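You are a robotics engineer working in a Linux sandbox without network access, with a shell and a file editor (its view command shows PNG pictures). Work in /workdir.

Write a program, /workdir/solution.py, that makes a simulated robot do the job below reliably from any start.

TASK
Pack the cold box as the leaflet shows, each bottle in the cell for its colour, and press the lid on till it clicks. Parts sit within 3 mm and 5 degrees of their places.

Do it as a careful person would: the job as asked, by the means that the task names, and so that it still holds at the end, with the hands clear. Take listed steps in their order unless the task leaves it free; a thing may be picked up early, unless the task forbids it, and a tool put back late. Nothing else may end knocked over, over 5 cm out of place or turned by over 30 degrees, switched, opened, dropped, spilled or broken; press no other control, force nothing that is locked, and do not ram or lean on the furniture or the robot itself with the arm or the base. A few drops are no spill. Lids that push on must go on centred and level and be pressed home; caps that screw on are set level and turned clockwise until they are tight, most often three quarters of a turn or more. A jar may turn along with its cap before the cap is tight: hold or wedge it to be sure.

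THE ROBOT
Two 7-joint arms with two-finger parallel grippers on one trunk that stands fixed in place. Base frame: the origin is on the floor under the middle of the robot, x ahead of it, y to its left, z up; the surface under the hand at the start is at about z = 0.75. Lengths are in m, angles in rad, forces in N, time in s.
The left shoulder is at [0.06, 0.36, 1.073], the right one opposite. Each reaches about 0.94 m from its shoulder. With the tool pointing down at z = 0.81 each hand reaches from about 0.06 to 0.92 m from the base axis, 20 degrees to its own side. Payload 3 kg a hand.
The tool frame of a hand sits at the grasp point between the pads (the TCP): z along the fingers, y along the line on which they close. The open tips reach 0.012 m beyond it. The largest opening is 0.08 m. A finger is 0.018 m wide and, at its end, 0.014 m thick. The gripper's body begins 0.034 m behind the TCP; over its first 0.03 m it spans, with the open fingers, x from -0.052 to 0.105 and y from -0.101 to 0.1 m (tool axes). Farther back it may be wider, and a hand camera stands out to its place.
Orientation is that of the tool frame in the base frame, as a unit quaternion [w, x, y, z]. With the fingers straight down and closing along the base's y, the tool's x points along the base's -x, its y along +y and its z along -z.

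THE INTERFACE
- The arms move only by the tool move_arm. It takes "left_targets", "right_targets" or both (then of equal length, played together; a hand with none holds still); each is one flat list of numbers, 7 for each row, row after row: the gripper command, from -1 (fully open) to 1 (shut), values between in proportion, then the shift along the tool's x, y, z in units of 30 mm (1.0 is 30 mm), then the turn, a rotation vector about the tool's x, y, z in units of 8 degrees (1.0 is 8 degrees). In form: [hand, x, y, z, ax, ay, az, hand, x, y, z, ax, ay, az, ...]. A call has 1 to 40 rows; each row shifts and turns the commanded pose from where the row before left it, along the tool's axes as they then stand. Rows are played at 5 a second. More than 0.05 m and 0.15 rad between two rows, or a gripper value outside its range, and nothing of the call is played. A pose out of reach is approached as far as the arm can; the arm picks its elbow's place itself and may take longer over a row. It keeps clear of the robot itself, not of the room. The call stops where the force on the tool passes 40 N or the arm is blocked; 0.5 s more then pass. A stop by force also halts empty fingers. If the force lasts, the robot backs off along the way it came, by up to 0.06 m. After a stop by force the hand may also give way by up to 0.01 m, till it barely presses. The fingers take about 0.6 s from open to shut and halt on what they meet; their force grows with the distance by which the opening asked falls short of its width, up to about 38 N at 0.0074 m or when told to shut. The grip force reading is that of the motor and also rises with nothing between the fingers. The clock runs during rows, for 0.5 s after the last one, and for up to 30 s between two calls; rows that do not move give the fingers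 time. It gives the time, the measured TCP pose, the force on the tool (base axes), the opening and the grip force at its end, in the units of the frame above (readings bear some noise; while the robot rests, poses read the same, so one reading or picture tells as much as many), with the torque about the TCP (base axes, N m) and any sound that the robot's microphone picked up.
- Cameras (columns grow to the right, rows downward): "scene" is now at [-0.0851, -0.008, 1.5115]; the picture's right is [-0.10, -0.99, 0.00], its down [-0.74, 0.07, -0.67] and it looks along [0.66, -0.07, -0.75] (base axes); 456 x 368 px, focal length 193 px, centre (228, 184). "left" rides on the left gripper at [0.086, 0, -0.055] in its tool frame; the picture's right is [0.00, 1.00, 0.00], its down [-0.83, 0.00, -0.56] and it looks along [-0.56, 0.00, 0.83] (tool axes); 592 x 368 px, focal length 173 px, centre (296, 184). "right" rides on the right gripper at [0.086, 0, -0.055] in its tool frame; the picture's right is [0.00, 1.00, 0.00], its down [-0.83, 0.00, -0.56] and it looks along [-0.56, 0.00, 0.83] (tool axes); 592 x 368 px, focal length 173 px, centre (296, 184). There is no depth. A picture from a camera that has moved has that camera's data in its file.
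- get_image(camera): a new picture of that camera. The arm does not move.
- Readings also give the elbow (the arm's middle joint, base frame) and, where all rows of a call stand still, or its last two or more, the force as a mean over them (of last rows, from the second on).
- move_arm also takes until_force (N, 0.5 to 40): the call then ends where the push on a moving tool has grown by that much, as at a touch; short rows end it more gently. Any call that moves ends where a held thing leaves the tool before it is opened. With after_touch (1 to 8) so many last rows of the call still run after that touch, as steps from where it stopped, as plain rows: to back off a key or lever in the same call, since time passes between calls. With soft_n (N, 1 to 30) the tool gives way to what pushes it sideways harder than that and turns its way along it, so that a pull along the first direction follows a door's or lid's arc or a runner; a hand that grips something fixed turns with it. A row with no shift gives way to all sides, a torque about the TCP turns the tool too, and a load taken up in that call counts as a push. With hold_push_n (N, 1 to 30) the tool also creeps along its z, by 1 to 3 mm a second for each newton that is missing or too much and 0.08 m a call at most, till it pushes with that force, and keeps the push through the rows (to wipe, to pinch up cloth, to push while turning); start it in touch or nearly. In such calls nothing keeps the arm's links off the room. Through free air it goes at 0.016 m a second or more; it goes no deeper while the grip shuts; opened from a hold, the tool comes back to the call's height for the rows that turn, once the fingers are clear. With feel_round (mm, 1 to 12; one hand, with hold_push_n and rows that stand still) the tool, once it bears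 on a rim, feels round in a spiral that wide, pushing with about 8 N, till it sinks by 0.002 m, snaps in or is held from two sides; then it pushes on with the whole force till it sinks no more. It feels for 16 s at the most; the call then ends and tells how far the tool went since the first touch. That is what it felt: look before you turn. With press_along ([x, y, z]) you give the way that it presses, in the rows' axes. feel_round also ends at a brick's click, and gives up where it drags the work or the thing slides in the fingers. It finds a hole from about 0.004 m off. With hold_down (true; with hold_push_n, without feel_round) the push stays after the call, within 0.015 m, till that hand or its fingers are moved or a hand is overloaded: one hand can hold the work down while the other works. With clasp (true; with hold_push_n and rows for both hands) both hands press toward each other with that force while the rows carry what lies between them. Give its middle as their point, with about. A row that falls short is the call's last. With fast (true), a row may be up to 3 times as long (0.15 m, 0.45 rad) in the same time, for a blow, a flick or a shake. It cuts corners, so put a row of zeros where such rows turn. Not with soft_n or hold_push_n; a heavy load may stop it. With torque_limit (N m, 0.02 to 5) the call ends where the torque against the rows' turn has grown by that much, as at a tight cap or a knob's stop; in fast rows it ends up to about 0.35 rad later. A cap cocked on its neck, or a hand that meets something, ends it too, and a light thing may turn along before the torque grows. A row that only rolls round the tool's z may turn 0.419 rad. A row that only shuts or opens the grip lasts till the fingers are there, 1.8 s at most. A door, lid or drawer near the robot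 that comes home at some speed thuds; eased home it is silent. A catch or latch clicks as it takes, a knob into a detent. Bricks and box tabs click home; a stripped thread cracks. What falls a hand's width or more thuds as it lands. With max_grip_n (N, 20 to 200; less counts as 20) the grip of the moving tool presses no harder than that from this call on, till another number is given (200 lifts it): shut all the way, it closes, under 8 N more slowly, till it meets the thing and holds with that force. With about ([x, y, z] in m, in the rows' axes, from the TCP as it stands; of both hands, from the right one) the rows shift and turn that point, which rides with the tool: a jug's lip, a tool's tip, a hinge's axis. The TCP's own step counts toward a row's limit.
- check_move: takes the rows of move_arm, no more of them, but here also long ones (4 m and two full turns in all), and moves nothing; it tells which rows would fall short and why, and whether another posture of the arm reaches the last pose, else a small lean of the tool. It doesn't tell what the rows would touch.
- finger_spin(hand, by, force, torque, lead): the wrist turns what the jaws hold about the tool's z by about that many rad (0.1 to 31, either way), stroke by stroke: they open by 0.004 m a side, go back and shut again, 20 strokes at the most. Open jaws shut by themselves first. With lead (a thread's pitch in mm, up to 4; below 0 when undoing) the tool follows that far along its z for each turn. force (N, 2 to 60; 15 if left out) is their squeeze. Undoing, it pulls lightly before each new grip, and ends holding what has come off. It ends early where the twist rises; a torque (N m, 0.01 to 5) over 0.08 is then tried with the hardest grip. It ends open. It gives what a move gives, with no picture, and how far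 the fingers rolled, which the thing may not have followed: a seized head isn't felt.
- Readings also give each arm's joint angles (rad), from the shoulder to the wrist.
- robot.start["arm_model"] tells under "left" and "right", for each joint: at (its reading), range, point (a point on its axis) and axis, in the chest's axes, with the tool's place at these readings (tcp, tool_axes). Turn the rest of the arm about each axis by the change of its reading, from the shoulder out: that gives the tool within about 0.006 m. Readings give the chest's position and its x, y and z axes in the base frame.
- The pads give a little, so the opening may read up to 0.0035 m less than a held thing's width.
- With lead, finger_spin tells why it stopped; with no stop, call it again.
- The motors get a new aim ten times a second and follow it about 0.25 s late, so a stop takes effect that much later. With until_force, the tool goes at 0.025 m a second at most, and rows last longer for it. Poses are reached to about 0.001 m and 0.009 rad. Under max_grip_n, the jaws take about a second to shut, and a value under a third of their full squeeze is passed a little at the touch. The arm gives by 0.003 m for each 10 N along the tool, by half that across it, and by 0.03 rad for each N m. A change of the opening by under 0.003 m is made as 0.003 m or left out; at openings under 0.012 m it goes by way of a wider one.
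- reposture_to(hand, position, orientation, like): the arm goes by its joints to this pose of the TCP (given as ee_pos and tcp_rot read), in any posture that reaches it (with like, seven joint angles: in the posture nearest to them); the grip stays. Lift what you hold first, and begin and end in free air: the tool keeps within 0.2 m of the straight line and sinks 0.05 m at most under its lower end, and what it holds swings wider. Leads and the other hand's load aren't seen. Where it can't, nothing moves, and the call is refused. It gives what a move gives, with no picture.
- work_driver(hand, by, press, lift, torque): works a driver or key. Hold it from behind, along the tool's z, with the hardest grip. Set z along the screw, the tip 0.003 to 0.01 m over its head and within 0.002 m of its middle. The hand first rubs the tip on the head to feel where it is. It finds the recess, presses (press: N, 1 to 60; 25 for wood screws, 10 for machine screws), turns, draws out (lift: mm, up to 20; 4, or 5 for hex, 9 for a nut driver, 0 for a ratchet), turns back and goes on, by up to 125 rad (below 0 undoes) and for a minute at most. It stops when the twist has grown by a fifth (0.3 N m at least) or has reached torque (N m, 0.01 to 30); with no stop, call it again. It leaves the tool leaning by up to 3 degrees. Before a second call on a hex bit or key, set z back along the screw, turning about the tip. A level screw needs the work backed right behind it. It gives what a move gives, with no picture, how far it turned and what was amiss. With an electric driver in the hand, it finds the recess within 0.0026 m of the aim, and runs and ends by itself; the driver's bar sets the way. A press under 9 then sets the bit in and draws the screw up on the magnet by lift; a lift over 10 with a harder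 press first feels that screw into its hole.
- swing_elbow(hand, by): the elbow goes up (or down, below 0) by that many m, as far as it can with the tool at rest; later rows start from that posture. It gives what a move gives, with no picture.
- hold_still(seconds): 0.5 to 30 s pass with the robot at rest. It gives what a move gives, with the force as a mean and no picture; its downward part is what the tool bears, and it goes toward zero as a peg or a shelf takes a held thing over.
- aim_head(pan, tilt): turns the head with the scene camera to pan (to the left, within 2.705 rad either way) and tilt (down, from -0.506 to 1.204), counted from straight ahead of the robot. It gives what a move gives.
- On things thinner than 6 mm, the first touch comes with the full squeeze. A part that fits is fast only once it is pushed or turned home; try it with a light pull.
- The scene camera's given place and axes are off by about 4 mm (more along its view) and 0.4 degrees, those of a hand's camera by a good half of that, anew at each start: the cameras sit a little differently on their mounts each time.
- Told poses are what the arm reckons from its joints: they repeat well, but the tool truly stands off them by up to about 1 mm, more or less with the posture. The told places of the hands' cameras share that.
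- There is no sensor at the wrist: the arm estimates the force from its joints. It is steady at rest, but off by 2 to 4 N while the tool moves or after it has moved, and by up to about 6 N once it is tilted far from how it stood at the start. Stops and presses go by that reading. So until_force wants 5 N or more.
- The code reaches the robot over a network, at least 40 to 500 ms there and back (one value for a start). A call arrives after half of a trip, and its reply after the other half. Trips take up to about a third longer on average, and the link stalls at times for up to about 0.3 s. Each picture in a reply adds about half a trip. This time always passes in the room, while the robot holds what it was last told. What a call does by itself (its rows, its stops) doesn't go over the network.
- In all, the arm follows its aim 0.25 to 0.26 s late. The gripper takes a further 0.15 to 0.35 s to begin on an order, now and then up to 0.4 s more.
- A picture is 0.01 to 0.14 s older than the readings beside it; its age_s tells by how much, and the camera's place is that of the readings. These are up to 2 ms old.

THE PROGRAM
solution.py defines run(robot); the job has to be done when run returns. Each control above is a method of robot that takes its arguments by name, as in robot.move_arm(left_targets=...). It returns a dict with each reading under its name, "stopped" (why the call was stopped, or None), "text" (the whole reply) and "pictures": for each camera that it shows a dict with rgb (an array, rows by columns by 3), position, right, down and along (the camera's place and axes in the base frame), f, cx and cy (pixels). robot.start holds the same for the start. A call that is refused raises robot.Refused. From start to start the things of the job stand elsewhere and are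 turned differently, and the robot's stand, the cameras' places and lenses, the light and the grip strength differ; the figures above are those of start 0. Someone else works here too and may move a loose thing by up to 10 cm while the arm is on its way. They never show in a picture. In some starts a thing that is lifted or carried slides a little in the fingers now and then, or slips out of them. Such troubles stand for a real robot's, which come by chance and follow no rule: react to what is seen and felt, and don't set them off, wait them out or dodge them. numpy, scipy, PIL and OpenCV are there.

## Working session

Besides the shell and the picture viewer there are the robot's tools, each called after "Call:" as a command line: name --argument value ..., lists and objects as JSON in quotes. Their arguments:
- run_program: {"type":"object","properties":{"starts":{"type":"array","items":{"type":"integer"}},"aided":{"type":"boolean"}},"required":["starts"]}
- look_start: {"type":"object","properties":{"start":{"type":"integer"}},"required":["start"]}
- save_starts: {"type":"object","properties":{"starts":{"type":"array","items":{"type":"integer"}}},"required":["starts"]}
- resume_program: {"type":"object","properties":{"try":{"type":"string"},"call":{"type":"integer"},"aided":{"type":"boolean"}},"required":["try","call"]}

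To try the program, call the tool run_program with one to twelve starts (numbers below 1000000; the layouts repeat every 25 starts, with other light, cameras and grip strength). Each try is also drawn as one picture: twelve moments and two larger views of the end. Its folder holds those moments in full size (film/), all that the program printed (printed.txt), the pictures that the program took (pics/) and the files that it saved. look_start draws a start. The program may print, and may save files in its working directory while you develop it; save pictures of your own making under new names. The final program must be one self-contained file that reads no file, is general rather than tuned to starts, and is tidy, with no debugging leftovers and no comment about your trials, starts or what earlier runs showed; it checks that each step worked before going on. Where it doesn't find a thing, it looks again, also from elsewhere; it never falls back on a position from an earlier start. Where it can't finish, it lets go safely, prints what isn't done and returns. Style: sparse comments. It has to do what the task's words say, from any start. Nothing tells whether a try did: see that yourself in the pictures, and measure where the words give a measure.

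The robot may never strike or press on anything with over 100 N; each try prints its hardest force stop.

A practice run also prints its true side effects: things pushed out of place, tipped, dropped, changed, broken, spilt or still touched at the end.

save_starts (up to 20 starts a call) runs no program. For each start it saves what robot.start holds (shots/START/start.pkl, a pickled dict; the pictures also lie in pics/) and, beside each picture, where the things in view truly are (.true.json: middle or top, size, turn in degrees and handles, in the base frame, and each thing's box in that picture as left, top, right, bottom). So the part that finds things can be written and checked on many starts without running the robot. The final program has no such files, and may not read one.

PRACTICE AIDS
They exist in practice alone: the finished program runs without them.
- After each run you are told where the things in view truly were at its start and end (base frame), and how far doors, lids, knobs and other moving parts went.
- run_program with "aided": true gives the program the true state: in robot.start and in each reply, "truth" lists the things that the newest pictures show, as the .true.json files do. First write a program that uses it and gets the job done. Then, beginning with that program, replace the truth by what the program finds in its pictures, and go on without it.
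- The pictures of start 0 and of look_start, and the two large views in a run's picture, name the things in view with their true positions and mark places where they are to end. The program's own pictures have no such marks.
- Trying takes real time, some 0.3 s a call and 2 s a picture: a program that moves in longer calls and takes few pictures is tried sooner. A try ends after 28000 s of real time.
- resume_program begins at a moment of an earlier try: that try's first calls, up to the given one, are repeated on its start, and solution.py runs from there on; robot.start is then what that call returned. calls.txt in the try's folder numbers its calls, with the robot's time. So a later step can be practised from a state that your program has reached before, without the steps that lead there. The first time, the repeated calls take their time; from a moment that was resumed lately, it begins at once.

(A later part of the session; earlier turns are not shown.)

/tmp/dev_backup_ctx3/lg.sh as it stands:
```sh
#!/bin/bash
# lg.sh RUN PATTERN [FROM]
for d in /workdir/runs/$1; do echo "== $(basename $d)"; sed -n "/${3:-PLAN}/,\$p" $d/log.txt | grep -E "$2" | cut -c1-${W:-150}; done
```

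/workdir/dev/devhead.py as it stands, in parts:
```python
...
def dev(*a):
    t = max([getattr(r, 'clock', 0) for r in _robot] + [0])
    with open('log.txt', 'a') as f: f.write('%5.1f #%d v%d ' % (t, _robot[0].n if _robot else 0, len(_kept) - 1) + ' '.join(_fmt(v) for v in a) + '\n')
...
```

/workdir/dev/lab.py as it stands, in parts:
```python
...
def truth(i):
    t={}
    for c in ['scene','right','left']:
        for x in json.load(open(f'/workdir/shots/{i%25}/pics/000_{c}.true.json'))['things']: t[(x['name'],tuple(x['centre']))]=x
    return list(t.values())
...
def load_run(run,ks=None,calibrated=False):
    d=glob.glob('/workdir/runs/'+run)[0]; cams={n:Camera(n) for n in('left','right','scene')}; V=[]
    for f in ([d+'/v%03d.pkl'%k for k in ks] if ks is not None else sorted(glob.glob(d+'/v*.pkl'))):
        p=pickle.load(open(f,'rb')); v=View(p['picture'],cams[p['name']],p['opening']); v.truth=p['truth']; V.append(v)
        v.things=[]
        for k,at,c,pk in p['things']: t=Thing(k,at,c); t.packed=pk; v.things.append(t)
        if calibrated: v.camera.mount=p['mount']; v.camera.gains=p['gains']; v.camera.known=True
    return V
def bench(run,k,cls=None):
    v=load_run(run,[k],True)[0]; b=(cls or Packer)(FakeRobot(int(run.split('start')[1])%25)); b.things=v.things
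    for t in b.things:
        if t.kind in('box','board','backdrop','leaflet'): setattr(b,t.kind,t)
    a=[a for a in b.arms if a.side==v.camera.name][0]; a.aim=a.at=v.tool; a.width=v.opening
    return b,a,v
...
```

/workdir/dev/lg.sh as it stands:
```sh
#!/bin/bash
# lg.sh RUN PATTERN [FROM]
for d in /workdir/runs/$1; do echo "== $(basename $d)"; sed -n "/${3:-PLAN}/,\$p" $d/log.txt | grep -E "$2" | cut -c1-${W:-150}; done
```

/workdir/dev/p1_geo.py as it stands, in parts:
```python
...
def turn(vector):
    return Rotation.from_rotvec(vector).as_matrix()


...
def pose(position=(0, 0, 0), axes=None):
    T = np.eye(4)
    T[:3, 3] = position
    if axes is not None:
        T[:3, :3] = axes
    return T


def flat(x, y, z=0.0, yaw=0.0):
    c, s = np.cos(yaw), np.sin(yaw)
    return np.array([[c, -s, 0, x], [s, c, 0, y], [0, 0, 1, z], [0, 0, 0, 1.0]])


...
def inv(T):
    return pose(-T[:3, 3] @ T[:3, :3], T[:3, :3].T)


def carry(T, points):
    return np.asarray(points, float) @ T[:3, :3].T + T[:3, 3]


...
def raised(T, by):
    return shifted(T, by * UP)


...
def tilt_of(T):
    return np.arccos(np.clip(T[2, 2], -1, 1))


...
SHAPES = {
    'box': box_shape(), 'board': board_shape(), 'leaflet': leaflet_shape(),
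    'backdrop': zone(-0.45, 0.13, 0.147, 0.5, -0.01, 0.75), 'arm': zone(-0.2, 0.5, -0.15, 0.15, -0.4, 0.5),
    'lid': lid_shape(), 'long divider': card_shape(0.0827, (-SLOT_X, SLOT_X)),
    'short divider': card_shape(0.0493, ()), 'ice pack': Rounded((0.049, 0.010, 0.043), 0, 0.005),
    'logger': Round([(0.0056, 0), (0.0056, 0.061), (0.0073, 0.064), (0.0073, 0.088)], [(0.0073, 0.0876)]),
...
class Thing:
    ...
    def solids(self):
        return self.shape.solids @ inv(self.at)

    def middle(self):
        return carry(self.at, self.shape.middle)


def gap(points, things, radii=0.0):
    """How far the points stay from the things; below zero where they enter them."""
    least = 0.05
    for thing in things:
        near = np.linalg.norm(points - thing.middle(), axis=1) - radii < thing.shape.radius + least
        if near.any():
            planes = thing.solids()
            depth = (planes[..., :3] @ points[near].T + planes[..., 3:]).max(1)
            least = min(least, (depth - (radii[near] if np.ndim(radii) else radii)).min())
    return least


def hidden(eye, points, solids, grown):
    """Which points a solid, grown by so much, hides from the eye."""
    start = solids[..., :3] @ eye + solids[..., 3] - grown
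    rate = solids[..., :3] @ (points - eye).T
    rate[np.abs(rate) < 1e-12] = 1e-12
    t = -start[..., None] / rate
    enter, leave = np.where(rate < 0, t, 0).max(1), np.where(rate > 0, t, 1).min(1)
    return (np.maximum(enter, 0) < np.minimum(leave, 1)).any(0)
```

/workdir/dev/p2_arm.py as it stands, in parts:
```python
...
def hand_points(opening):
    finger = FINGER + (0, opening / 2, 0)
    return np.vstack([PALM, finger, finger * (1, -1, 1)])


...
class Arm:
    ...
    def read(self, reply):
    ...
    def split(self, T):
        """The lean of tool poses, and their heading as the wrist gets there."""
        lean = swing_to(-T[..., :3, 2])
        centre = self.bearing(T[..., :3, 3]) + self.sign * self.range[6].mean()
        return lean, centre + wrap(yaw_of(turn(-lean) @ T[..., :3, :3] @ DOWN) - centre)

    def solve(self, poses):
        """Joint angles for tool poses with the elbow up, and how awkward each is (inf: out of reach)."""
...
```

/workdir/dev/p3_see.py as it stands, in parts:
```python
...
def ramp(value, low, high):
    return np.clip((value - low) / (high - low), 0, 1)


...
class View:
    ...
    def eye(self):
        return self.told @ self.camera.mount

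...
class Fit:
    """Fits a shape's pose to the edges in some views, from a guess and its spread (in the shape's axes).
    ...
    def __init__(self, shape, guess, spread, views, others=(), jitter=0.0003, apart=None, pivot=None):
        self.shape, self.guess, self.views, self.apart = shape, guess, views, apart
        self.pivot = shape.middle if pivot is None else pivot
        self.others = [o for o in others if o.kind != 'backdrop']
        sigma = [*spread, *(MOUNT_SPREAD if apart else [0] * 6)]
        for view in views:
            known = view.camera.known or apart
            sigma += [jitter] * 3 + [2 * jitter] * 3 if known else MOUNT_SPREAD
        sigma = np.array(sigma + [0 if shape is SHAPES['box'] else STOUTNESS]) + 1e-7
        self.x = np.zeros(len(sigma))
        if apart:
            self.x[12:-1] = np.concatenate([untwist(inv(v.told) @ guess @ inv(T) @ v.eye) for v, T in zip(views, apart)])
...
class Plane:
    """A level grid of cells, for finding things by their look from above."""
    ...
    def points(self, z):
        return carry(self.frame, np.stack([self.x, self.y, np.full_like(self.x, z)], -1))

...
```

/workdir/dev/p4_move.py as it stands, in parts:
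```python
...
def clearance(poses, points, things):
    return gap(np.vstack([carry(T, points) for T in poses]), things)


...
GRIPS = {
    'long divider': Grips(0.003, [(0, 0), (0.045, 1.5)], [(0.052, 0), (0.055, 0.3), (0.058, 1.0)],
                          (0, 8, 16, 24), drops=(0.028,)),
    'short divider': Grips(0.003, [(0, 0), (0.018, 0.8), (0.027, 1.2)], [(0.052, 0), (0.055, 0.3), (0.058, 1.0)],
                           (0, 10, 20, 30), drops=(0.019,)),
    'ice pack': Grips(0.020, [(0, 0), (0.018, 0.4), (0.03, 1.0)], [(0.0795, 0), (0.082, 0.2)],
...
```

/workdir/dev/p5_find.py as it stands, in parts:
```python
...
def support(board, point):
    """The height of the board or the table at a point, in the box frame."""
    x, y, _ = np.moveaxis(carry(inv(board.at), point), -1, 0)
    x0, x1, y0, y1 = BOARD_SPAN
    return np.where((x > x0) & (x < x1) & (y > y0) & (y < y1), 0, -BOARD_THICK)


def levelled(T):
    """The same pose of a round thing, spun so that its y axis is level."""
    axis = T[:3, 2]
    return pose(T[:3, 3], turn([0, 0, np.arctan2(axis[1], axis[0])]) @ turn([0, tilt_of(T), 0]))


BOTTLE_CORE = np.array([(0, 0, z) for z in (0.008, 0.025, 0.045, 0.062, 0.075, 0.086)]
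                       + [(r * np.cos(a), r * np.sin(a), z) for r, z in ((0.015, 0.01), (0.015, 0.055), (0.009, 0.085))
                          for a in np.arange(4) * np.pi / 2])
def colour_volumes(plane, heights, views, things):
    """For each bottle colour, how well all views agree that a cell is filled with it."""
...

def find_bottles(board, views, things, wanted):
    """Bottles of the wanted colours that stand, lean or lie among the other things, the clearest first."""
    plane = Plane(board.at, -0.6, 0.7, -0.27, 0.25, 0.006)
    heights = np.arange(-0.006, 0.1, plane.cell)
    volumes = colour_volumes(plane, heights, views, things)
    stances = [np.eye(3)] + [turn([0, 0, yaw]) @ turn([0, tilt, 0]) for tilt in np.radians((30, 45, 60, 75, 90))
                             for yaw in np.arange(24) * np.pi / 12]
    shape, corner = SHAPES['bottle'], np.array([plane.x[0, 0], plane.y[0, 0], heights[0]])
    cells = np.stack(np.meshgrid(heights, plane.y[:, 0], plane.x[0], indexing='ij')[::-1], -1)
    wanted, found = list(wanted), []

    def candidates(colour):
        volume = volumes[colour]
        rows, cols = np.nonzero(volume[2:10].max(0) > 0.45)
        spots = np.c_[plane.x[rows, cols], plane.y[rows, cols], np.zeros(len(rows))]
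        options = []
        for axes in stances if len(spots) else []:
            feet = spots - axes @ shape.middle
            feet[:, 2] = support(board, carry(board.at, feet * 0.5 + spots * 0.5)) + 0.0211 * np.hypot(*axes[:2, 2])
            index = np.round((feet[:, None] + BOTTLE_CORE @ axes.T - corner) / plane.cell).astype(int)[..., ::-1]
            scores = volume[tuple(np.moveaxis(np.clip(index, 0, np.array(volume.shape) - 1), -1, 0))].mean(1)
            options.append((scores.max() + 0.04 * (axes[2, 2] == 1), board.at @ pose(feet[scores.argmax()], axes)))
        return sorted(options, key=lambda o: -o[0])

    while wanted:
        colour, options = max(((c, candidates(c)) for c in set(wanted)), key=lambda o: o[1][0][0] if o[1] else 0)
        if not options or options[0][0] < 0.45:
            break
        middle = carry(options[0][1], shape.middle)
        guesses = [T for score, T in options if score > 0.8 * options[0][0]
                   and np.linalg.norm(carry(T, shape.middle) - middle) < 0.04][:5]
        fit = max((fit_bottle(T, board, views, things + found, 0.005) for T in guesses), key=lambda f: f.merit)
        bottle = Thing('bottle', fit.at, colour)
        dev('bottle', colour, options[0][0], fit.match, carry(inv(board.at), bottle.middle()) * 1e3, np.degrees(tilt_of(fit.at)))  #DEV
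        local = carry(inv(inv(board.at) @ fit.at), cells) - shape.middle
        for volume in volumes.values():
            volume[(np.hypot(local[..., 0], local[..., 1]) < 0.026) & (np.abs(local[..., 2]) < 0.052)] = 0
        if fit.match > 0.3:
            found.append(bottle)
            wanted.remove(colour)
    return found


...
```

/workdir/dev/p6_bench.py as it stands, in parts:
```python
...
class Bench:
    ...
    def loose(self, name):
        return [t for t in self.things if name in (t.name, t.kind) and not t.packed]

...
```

View /workdir/v/a.png

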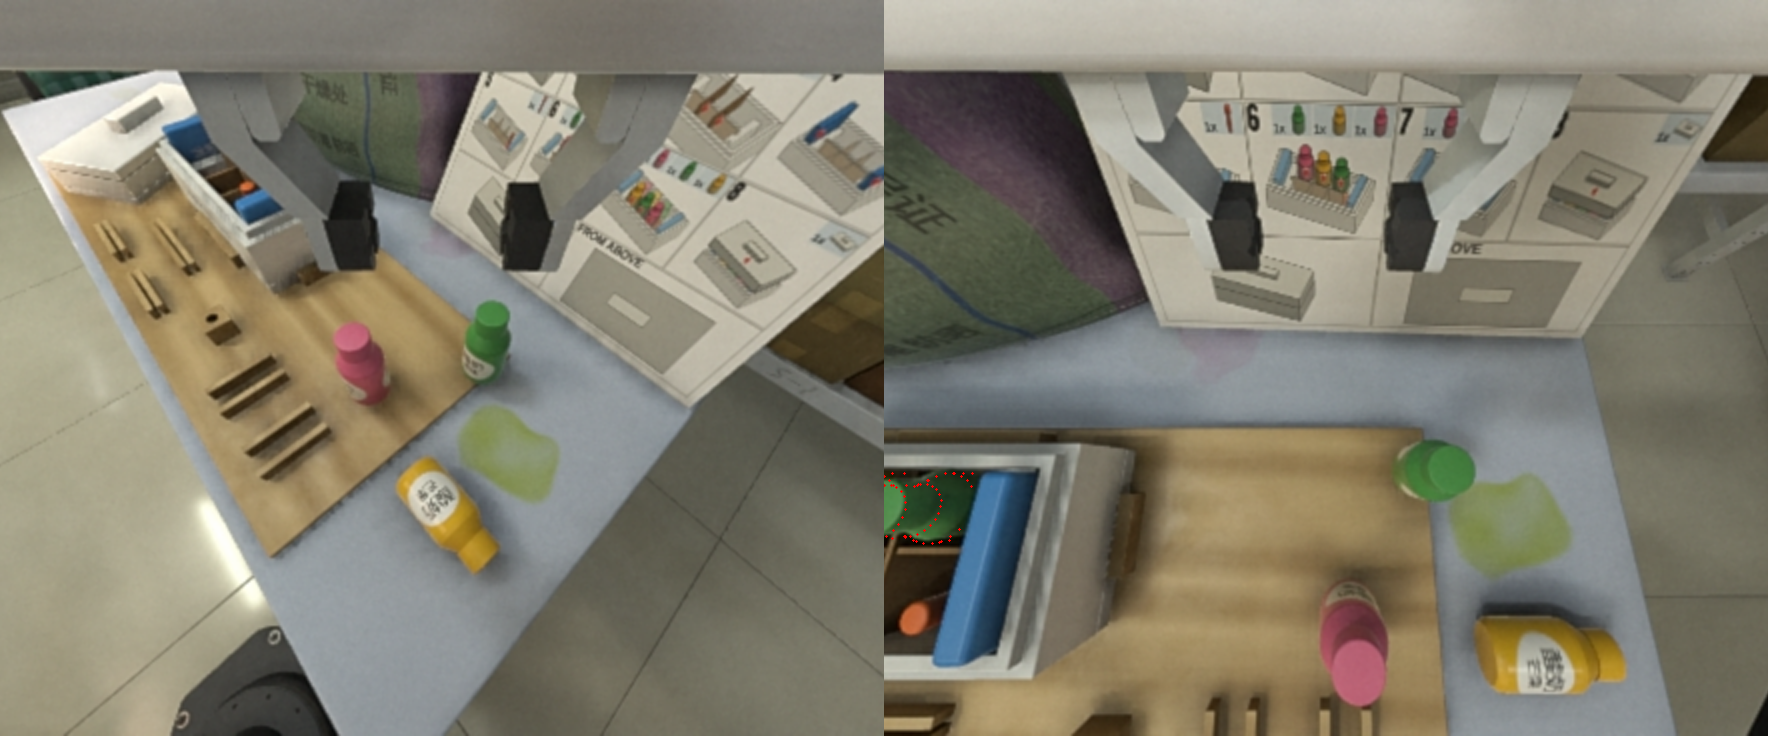

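```bash
cd /workdir/dev; cat > t10.py <<'E'
from lab import *
import lab; lab.VERB=False
b,a,v=bench('015_start39',54)
t=b.loose('yellow bottle')[0]
g=GRIPS['bottle']; styles=np.array([s for s,_ in g.styles]); spins=np.array(g.spins)
wide=hand_points(g.width+2*g.gape)
picks=(t.at@spins)[None]@styles[:,None]
arm=b.arms[1]
print(arm.range)
for i,s in enumerate(styles):
    lean=np.degrees(np.arctan2(s[0,2],-s[2,2]))
    for k in (0,12):
        T=picks[i][k]
        if clearance([T],wide,b.things)>0.001:
            q,c=arm.solve([raised(T,h) for h in (0,.05,.09,.15)])
            print('%.0f'%lean,k,c.round(1),q[0].round(1),q[2].round(1))
E
python t10.py
```

```text
[[-2.86234  2.86234]
 [-1.72788  1.72788]
 [-2.86234  2.86234]
 [ 0.10472  3.03687]
 [-2.86234  2.86234]
 [-0.57596  3.12414]
 [-3.64774  2.07694]]
24 0 [0.8 1.  inf inf] [-0.6  0.4  0.   2.9  1.9  1.2 -0.2] [-0.5 -0.   0.   3.   1.8  1.1  0.1]
36 0 [1.  1.1 inf inf] [-0.4  0.3  0.   2.9  2.   1.  -0.1] [-0.3 -0.2  0.   3.   1.8  0.9  0.3]
45 0 [1.  1.1 inf inf] [-0.3  0.2  0.   2.9  2.1  0.8  0. ] [-0.2 -0.2  0.   3.   1.8  0.7  0.4]
54 0 [1.  1.1 inf inf] [-0.1  0.2  0.   2.9  2.1  0.6  0.1] [-0.1 -0.2  0.   3.   1.8  0.5  0.6]
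63 0 [1.  1.1 inf inf] [-0.   0.2  0.   2.8  2.2  0.4  0.2] [ 0.  -0.2  0.   3.   1.6  0.3  0.9]
-63 12 [1.2 1.3 inf inf] [-0.   0.2  0.   2.8  2.2  0.4 -2.9] [ 0.  -0.2  0.   3.   1.6  0.3 -2.3]
72 0 [1.3 1.4 inf inf] [0.1 0.2 0.  2.8 2.1 0.2 0.4] [ 0.1 -0.2  0.   3.   1.2  0.2  1.3]
-72 12 [1.5 1.6 inf inf] [ 0.1  0.2  0.   2.8  2.1  0.2 -2.8] [ 0.1 -0.2  0.   3.   1.2  0.2 -1.8]
81 0 [inf inf inf inf] [0.2 0.3 0.  2.8 1.8 0.1 0.7] [ 0.  -0.3  0.   3.1  0.5  0.2  1.9]
-81 12 [inf inf inf inf] [ 0.2  0.3  0.   2.8  1.8  0.1 -2.4] [ 0.  -0.3  0.   3.1  0.5  0.2 -1.2]
90 0 [inf inf inf inf] [-0.1  0.2  0.   3.  -0.1 -0.1  2.4] [-0.  -0.2  0.   3.   0.   0.3  2.3]
-90 12 [inf inf inf inf] [-0.1  0.2  0.   3.  -0.1 -0.1 -0.7] [-0.  -0.2  0.   3.   0.   0.3 -0.8]
```

```bash
cd /workdir/dev; W=130 ./lg.sh '015_start3[13]' ' bottle (pink|green|yellow) |TROUBLE|FAILED|STAGE' 'board' | awk 'NR<70'; cat t2.py | head -50
```

```text
== 015_start31
 25.1 #17 v7 bottle pink 0.856 0.82 [277.1 -27.9 46.4] 0.608
 25.1 #17 v7 bottle pink 0.84 0.885 [275.4 40.3 46.2] 0.549
 25.1 #17 v7 bottle green 0.808 0.819 [179.1 -48.2 46.1] 0.504
 25.1 #17 v7 bottle yellow 0.769 0.867 [200.1 39.9 46.3] 0.185
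 25.1 #17 v7 bottle yellow 0.748 0.839 [379.2 -71.9 46.2] 0.336
 25.1 #17 v7 bottle green 0.735 0.713 [239.9 142.2 34.6] 51.8
356.8 #200 v58 TROUBLE the ice pack does not go in
356.8 #201 v59 FAILED still holding
== 015_start33
 28.0 #17 v7 bottle pink 0.886 0.884 [364.1 59.6 46.3] 0.172
 28.0 #17 v7 bottle pink 0.81 0.893 [294.1 30.3 46.4] 0.319
 28.0 #17 v7 bottle green 0.799 0.878 [441.6 47.1 36.9] 0.513
 28.0 #17 v7 bottle yellow 0.792 0.922 [468.2 -55.8 12.6] 90.6
 28.0 #17 v7 bottle green 0.734 0.85 [287.3 -58.1 46.3] 0.427
 28.0 #17 v7 bottle yellow 0.492 0.689 [204.4 127.6 35.8] 51.3
359.3 #171 v46 STAGE yellow bottle left [0.0 0.0 86.5] lean 36 drop 0 cost 1.99 from [422.2 -55.1 13.0] tilt 90.6 to [280.0 50.0 0
367.8 #172 v46 TROUBLE the left hand did not get through (out of reach)
387.6 #181 v50 bottle pink 0.849 0.896 [363.9 60.1 46.2] 0.119
387.6 #181 v50 bottle green 0.81 0.872 [441.7 47.4 36.4] 0.614
387.6 #181 v50 bottle yellow 0.804 0.896 [468.4 -55.7 11.9] 90.5
387.6 #181 v50 bottle green 0.764 0.853 [286.9 -57.6 45.6] 0.556
387.6 #181 v50 bottle yellow 0.461 0.536 [202.7 141.8 39.3] 38
407.4 #189 v51 TROUBLE the fingers missed the yellow bottle
425.0 #198 v55 bottle pink 0.851 0.879 [364.1 60.1 46.1] 0.028
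425.0 #198 v55 bottle green 0.812 0.875 [441.5 47.1 36.7] 0.396
425.0 #198 v55 bottle yellow 0.808 0.894 [468.3 -55.7 12.2] 90.3
425.0 #198 v55 bottle green 0.768 0.837 [287.1 -57.6 45.5] 0.505
425.0 #198 v55 bottle yellow 0.459 0.662 [201.2 140.0 35.9] 35.5
445.1 #206 v56 TROUBLE the fingers missed the yellow bottle
463.7 #215 v60 bottle pink 0.849 0.883 [364.2 60.1 45.9] 0.055
463.7 #215 v60 bottle green 0.813 0.879 [441.6 47.1 36.7] 0.196
463.7 #215 v60 bottle yellow 0.791 0.898 [468.5 -55.7 11.9] 90.6
463.7 #215 v60 bottle green 0.77 0.85 [287.1 -57.7 45.5] 0.482
463.7 #215 v60 bottle yellow 0.469 0.581 [199.0 133.3 33.9] 28.4
474.4 #218 v61 TROUBLE the yellow bottle is not where it was
493.1 #227 v65 bottle pink 0.836 0.885 [364.1 60.1 46.0] 0.0894
493.1 #227 v65 bottle green 0.815 0.868 [441.9 47.3 36.6] 0.593
493.1 #227 v65 bottle yellow 0.796 0.903 [468.6 -55.8 12.1] 90.4
493.1 #227 v65 bottle green 0.764 0.858 [287.0 -57.6 45.6] 0.605
493.1 #227 v65 bottle yellow 0.466 0.626 [196.8 139.2 39.6] 34.2
513.6 #235 v66 TROUBLE the fingers missed the yellow bottle
513.6 #235 v66 FAILED the fingers missed the yellow bottle
from lab import *
import lab
ims=[]
for run in sys.argv[1:]:
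    V=load_run(run); i=int(run.split('start')[1]); B=true_box(i); W=V[0].things[:3]; box,board,_=W; t0=time.time()
    W+=[Thing(n,board.at@flat(x,y,0,yaw)) for n,x,y,yaw in HOLDERS]
    for vs in ([V[:3]]+([V[8:11]] if len(V)>10 else [])):
        c=vs[0].camera
        lab.VERB=False; f=calibrate(box,vs,W[1:]); box.at=f.at
    board.at=box.at; W[3:]=[Thing(n,board.at@flat(x,y,0,yaw)) for n,x,y,yaw in HOLDERS]; t1=time.time()
    f=find_leaflet(board,V[:7],W); e=inv(B)@f.at; t2=time.time()
    tl=[x for x in V[7].truth if 'leaflet' in x['name']][0]
    print(run,'leaflet',(e[:3,3]*1e3).round(1),np.degrees(turn_of(e[:3,:3])).round(1),'%.2f'%f.match,'true',(carry(inv(B),tl['centre'])*1e3).round())
    L=Thing('leaflet',f.at); f=Fit(L.shape,L.at,(.004,.004,.003,.02,.003,.02),V[3:8],W); L.at=f.at; W.append(L)
    lab.VERB=True
    print('  ',[c[2] for c in read_leaflet(L,V[7]) or []])
    lab.VERB=False; u,v=np.meshgrid(np.arange(-.11,.11,.0005),np.arange(.02,-.06,-.0005)); im=View.sample(V[7].rgb*V[7].camera.gains,V[7].project(carry(L.at@SLANT,np.stack([u,v,0*u],-1))),cv2.INTER_CUBIC)[...,::-1].clip(0,255).astype(np.uint8).copy()
    for _,bs in DRAWN_ROWS:
        for a,b in bs: cv2.rectangle(im,(int((a+.107)*2000),int((.015-b)*2000)),(int((a+.113)*2000),int((.025-b)*2000)),(255,0,0),1)
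    ims.append(im)
    t3=time.time(); bs=find_bottles(board,V[:8],W,FLAVOURS*2); t4=time.time()
    for b in bs:
        tr=min((x for x in truth(i) if x['name'].startswith(b.colour)),key=lambda x:np.linalg.norm(x['centre']-b.middle()))
        print('   ',b.colour,((b.middle()-tr['centre'])*1e3).round(1),'tilt %.0f/%s'%(np.degrees(tilt_of(b.at)),tr.get('tilt')),end=';')
    print(len(bs))
    f=find_lid(board,V[-2:],W+bs); tr=[x for x in truth(i) if 'lid' in x['name']][0]
    print('  lid',((f.at[:3,3]+(0,0,.036)-tr['centre'])*1e3).round(1),'yaw err %.1f tilt %.1f match %.2f'%((np.degrees(yaw_of(f.at))-tr['yaw']+90)%180-90,np.degrees(tilt_of(f.at)),f.match),'times %.1f %.1f %.1f %.1f'%(t1-t0,t2-t1,t4-t3,time.time()-t4))
tile(ims,'/workdir/v/a.png',1320)
```

```bash
cd /workdir/dev; cat > t11.py <<'E'
"""find_bottles on saved view groups against truth"""
from lab import *
import lab,re,os; lab.VERB=False
groups=[]
for d in sorted(glob.glob('/workdir/runs/'+(sys.argv[1] if len(sys.argv)>1 else '0[01]*'))):
    if not os.path.exists(d+'/log.txt'): continue
    ks=sorted({int(m) for m in re.findall(r' v(\d+) bottle (?:pink|green|yellow) ',open(d+'/log.txt').read())})
    groups+=[(os.path.basename(d),list(range(k+1)) if k<9 else list(range(k-3,k+1))) for k in ks[:5]]
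for run,ks in groups:
    try: V=load_run(run,ks,True); after=load_run(run,[ks[-1]+1])[0].things
    except Exception as e: continue
    if not V[-1].truth: continue
    W=[t for t in after if t.kind!='bottle' or t.packed]; board=[t for t in W if t.kind=='board'][0]
    if not any(t.kind=='leaflet' for t in W): continue
    T={}
    for v in V:
        for x in (v.truth['things'] if isinstance(v.truth,dict) else v.truth):
            if 'bottle' in x['name'] and np.abs(carry(inv(board.at),x['centre'])[:2]/(.13,.06)).max()>1: T[tuple(np.round(x['centre'],2))]=x
    T=list(T.values()); t0=time.time()
    bs=find_bottles(board,V,W,[x['name'].split()[0] for x in T]); out=[]
    for b in bs:
        tr=min((x for x in T if x['name'].startswith(b.colour)),key=lambda x:np.linalg.norm(x['centre']-b.middle()))
        e=np.linalg.norm(b.middle()-tr['centre'])*1e3
        if e>2.5 or tr['tilt']>5: out.append('%s %.1fmm tilt %.0f/%s'%(b.colour,e,np.degrees(tilt_of(b.at)),tr.get('tilt')))
    print(run,ks[-1],'%d/%d %.1fs'%(len(bs),len(T),time.time()-t0),'; '.join(out),flush=True)
E
python t11.py '01[345]*'
```

```text
013_start10 7 6/6 3.3s yellow 0.8mm tilt 91/90
013_start11 7 6/6 2.7s green 5.7mm tilt 21/0; yellow 3.2mm tilt 1/0
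013_start12 7 6/6 2.8s 
013_start14 7 5/6 2.5s 
013_start14 10 6/6 1.6s yellow 31.1mm tilt 31/90
013_start3 7 6/6 2.5s pink 1.6mm tilt 46/46
013_start7 7 6/6 3.1s 
015_start25 7 6/6 2.5s yellow 1.9mm tilt 42/43; yellow 1.1mm tilt 91/90
015_start29 7 6/6 2.6s green 0.4mm tilt 90/90; green 0.9mm tilt 91/90; yellow 0.7mm tilt 90/90
015_start29 43 6/6 1.5s green 0.8mm tilt 91/90; yellow 0.6mm tilt 91/90; green 0.6mm tilt 91/90
015_start31 7 6/6 3.1s green 1.2mm tilt 50/51
015_start33 7 6/6 2.6s yellow 0.9mm tilt 91/90; yellow 2.9mm tilt 53/49
015_start33 50 5/5 1.5s yellow 0.8mm tilt 91/90; yellow 27.2mm tilt 53/49
015_start33 55 5/5 1.5s yellow 0.7mm tilt 90/90; yellow 10.0mm tilt 35/50
015_start33 60 5/5 1.5s yellow 0.9mm tilt 90/90; yellow 20.0mm tilt 51/51
015_start33 65 5/5 1.6s yellow 1.0mm tilt 91/90; yellow 9.2mm tilt 35/51
015_start34 7 6/6 2.8s yellow 0.3mm tilt 91/90; green 3.6mm tilt 20/0
015_start39 7 6/6 2.5s yellow 0.5mm tilt 90/90
015_start39 58 3/3 0.9s yellow 0.4mm tilt 91/90
015_start39 62 3/3 0.9s yellow 0.6mm tilt 91/90
015_start39 66 3/3 1.0s yellow 0.4mm tilt 91/90
```

```bash
cd /workdir/dev; python - <<'E'
import re
s=open('p1_geo.py').read()
old=s[s.index('def gap(points'):s.index('def hidden(')]
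new='''def gaps(points, things, radii=0.0):
    """How far each point stays from the things, up to 0.05; below zero where it enters them."""
    least = np.full(len(points), 0.05) + radii
    for thing in things:
        near = np.linalg.norm(points - thing.middle(), axis=1) < thing.shape.radius + least
        if near.any():
            planes = thing.solids()
            least[near] = np.minimum(least[near], (planes[..., :3] @ points[near].T + planes[..., 3:]).max(1).min(0))
    return least - radii


def gap(points, things, radii=0.0):
    return gaps(points, things, radii).min()


'''
s=s.replace(old,new); open('p1_geo.py','w').write(s)
s=open('p5_find.py').read()
old=s[s.index('def find_bottles('):]
new='''def find_bottles(board, views, things, wanted):
    """Bottles of the wanted colours that stand, lean or lie among the other things, the clearest first."""
    plane = Plane(board.at, -0.6, 0.7, -0.27, 0.25, 0.006)
    heights = np.arange(-0.006, 0.1, plane.cell)
    volumes = colour_volumes(plane, heights, views, things)
    stances = [np.eye(3)] + [turn([0, 0, yaw]) @ turn([0, tilt, 0]) for tilt in np.radians((25, 38, 50, 63, 76, 90))
                             for yaw in np.arange(24) * np.pi / 12]
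    shape, corner = SHAPES['bottle'], np.array([plane.x[0, 0], plane.y[0, 0], heights[0]])
    cells = np.stack(np.meshgrid(heights, plane.y[:, 0], plane.x[0], indexing='ij')[::-1], -1)
    wanted, found = list(wanted), []

    def candidates(colour):
        volume, props = volumes[colour], solid(things + found)
        rows, cols = np.nonzero(volume[2:10].max(0) > 0.4)
        spots = np.c_[plane.x[rows, cols], plane.y[rows, cols], np.zeros(len(rows))]
        options = []
        for axes in stances if len(spots) else []:
            feet = spots - axes @ shape.middle
            feet[:, 2] = support(board, carry(board.at, feet * 0.5 + spots * 0.5)) + 0.0211 * np.hypot(*axes[:2, 2])
            index = np.round((feet[:, None] + BOTTLE_CORE @ axes.T - corner) / plane.cell).astype(int)[..., ::-1]
            scores = volume[tuple(np.moveaxis(np.clip(index, 0, np.array(volume.shape) - 1), -1, 0))].mean(1)
            if 0.1 < axes[2, 2] < 1:
                cap_room = gaps(carry(board.at, feet + 0.08 * axes[:, 2]), props)
                scores *= 1 - 0.4 * ramp(np.abs(cap_room - 0.018), 0.007, 0.014)
            options.append((scores.max(), board.at @ pose(feet[scores.argmax()], axes)))
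        return sorted(options, key=lambda o: -o[0])

    while wanted:
        colour, options = max(((c, candidates(c)) for c in set(wanted)), key=lambda o: o[1][0][0] if o[1] else 0)
        if not options or options[0][0] < 0.38:
            break
        middle, guesses = carry(options[0][1], shape.middle), []
        for score, T in options:
            if (score > 0.7 * options[0][0] and np.linalg.norm(carry(T, shape.middle) - middle) < 0.045
                    and all(T[:3, 2] @ other[:3, 2] < 0.96 for other in guesses)):
                guesses.append(T)
        fit = None
        for guess in guesses[:8]:
            other = fit_bottle(guess, board, views, things + found, 0.005)
            fit = other if fit is None or other.merit > fit.merit else fit
            if fit.match > 0.8:
                break
        bottle = Thing('bottle', fit.at, colour)
        dev('bottle', colour, options[0][0], fit.match, carry(inv(board.at), bottle.middle()) * 1e3, np.degrees(tilt_of(fit.at)))  #DEV
        local = carry(inv(inv(board.at) @ fit.at), cells) - shape.middle
        for volume in volumes.values():
            volume[(np.hypot(local[..., 0], local[..., 1]) < 0.026) & (np.abs(local[..., 2]) < 0.052)] = 0
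        if fit.match > 0.4:
            found.append(bottle)
            wanted.remove(colour)
    return found


def fit_bottle(guess, board, views, things, spread):
    """Fits a loose bottle, which stands on the board or the table unless it clearly lies or leans on something."""
    shape = SHAPES['bottle']
    if tilt_of(guess) > 0.15:
        fit = Fit(shape, guess, (spread, spread, spread, 25 * spread, 25 * spread, 0), views, things)
        if tilt_of(fit.at) > 0.2:
            room = gaps(carry(fit.at, shape.hull), solid(things))
            unsteady = max(abs(room[shape.hull[:, 2] < 0.03].min()), abs(room[shape.hull[:, 2] > 0.045].min()))
            dev('   steady', unsteady * 1e3, fit.match, fit.merit, np.degrees(tilt_of(fit.at)))  #DEV
            fit.merit -= 0.2 * fit.count * ramp(unsteady, 0.004, 0.014)
            fit.at = levelled(fit.at)
            return fit
        guess = fit.at
    x, y, _ = carry(inv(board.at), carry(guess, shape.middle))
    standing = board.at @ flat(x, y, support(board, guess[:3, 3]))
    return Fit(shape, standing, (spread, spread, 0.001, 0.01, 0.01, 0), views, things)


'''
s=s.replace(old,new)
s=s.replace('''    for thing in things:
        if thing.kind != 'backdrop' and seen.any():''','''    for thing in solid(things):
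        if seen.any():''')
open('p5_find.py','w').write(s)
s=open('p3_see.py').read()
s=s.replace("self.others = [o for o in others if o.kind != 'backdrop']","self.others = solid(others)")
open('p3_see.py','w').write(s)
s=open('p1_geo.py').read()
s=s.replace('''def gaps(points''','''def solid(things):
    return [t for t in things if t.kind != 'backdrop']


def gaps(points''')
open('p1_geo.py','w').write(s)
E
python t11.py '01[345]*'
```

```text
013_start10 7 6/6 1.8s yellow 0.7mm tilt 91/90
013_start11 7 6/6 2.2s yellow 3.7mm tilt 1/0
013_start12 7 6/6 1.5s 
013_start14 7 6/6 1.9s yellow 0.5mm tilt 91/90
013_start14 10 6/6 1.3s yellow 1.2mm tilt 90/90
013_start3 7 6/6 1.5s pink 1.6mm tilt 46/46
013_start7 7 6/6 1.7s 
015_start25 7 6/6 1.5s yellow 1.6mm tilt 43/43; yellow 1.1mm tilt 91/90
015_start29 7 6/6 1.7s green 0.4mm tilt 90/90; green 0.9mm tilt 91/90; yellow 0.7mm tilt 90/90
015_start29 43 6/6 1.3s green 0.8mm tilt 91/90; yellow 0.6mm tilt 91/90; green 0.6mm tilt 91/90
015_start31 7 6/6 2.0s green 1.4mm tilt 51/51
015_start33 7 6/6 2.2s yellow 0.9mm tilt 91/90; yellow 1.3mm tilt 50/49
015_start33 50 5/5 1.3s yellow 0.8mm tilt 91/90; yellow 2.3mm tilt 49/49
015_start33 55 5/5 1.3s yellow 0.7mm tilt 90/90; yellow 1.0mm tilt 48/50
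015_start33 60 5/5 1.3s yellow 0.9mm tilt 91/90; yellow 1.5mm tilt 51/51
015_start33 65 5/5 1.0s yellow 1.0mm tilt 91/90; yellow 1.3mm tilt 50/51
015_start34 7 6/6 1.7s yellow 0.3mm tilt 91/90
015_start39 7 6/6 1.6s yellow 0.5mm tilt 91/90
015_start39 58 3/3 0.7s yellow 0.4mm tilt 91/90
015_start39 62 3/3 0.7s yellow 0.6mm tilt 91/90
015_start39 66 3/3 0.7s yellow 0.4mm tilt 91/90
```

```bash
cd /workdir/runs; grep -h 'refit' 01[345]*/log.txt | awk '{ $1="";$2="";$3=""; print }' | sed 's/refit //' | grep -E 'bottle' | cut -c1-70 | head -30; for k in 'long divider' 'short divider' 'ice pack' logger; do echo $k; grep -h "refit $k" 015*/log.txt | sed -E 's/.*refit [a-z ]+\[([^]]*)\].*/\1/' | tr '\n' '|'; echo; done
```

```text
   pink bottle [83.8] 110 [-0.2 -0.4 1.0 0.2 -6.3 -0.0] 56.5 57.9 1
   yellow bottle [88.8] 108 [0.4 -1.0 1.1 -8.2 0.2 -0.0] 61.3 60.9 1
   green bottle [86.7] 126 [1.2 0.1 -0.6 5.8 34.8 -0.0] 67.1 67.5 1
   green bottle [80.2] 150 [-0.7 0.7 0.4 -6.5 17.0 0.0] 67.6 67.5 1
   pink bottle [77.3] 134 [-0.5 -0.9 1.2 -4.5 1.4 -0.0] 56 56.1 1
   yellow bottle [49.4] 114 [2.4 0.1 -2.1 41.5 -0.3 0.0] 14 5.62 0.831
   yellow bottle [51.2] 116 [1.4 -1.2 -0.6 31.1 -20.0 -0.0] 17.6 12.3 
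   yellow bottle [45.0] 126 [2.5 -1.0 -0.0 -12.5 -10.7 -0.0] 11.5 9.47
   yellow bottle [46.6] 123 [2.4 -1.3 -0.2 -84.6 15.6 0.0] 9.72 11.7 0
   pink bottle [78.0] 116 [-0.1 -1.3 1.2 -9.0 -3.1 0.0] 49.1 49.9 1
   yellow bottle [75.8] 108 [-0.2 -1.0 1.4 -9.2 -5.3 -0.0] 46.3 47.4 1
   green bottle [78.8] 106 [-1.1 1.8 -0.2 12.0 12.0 0.0] 37.5 38.4 1
   pink bottle [72.9] 134 [0.7 0.0 0.5 -0.1 -10.2 -0.0] 48.7 48.4 1
   yellow bottle [85.5] 107 [0.0 -0.3 0.6 -5.7 12.1 0.0] 54.8 54.7 1
   green bottle [76.8] 108 [1.2 -0.8 0.7 -4.9 -5.6 0.0] 43.4 42.8 1
long divider
94.0 93.3|91.6 74.9|88.4 86.5|79.6 81.1|88.6 83.1|87.7 86.8|
short divider
88.8 95.1|87.2 92.5|83.5 78.1|84.7 82.1|91.4 92.8|91.5 87.6|90.6 77.4|77.9 85.2|83.3 89.6|75.5 86.7|92.1 90.8|90.8 92.0|
ice pack
92.7|95.8|95.7|92.0|85.7|93.4|91.1|92.6|83.7|89.3|90.0|94.2|
logger
83.2|77.1|79.2|81.3|
```

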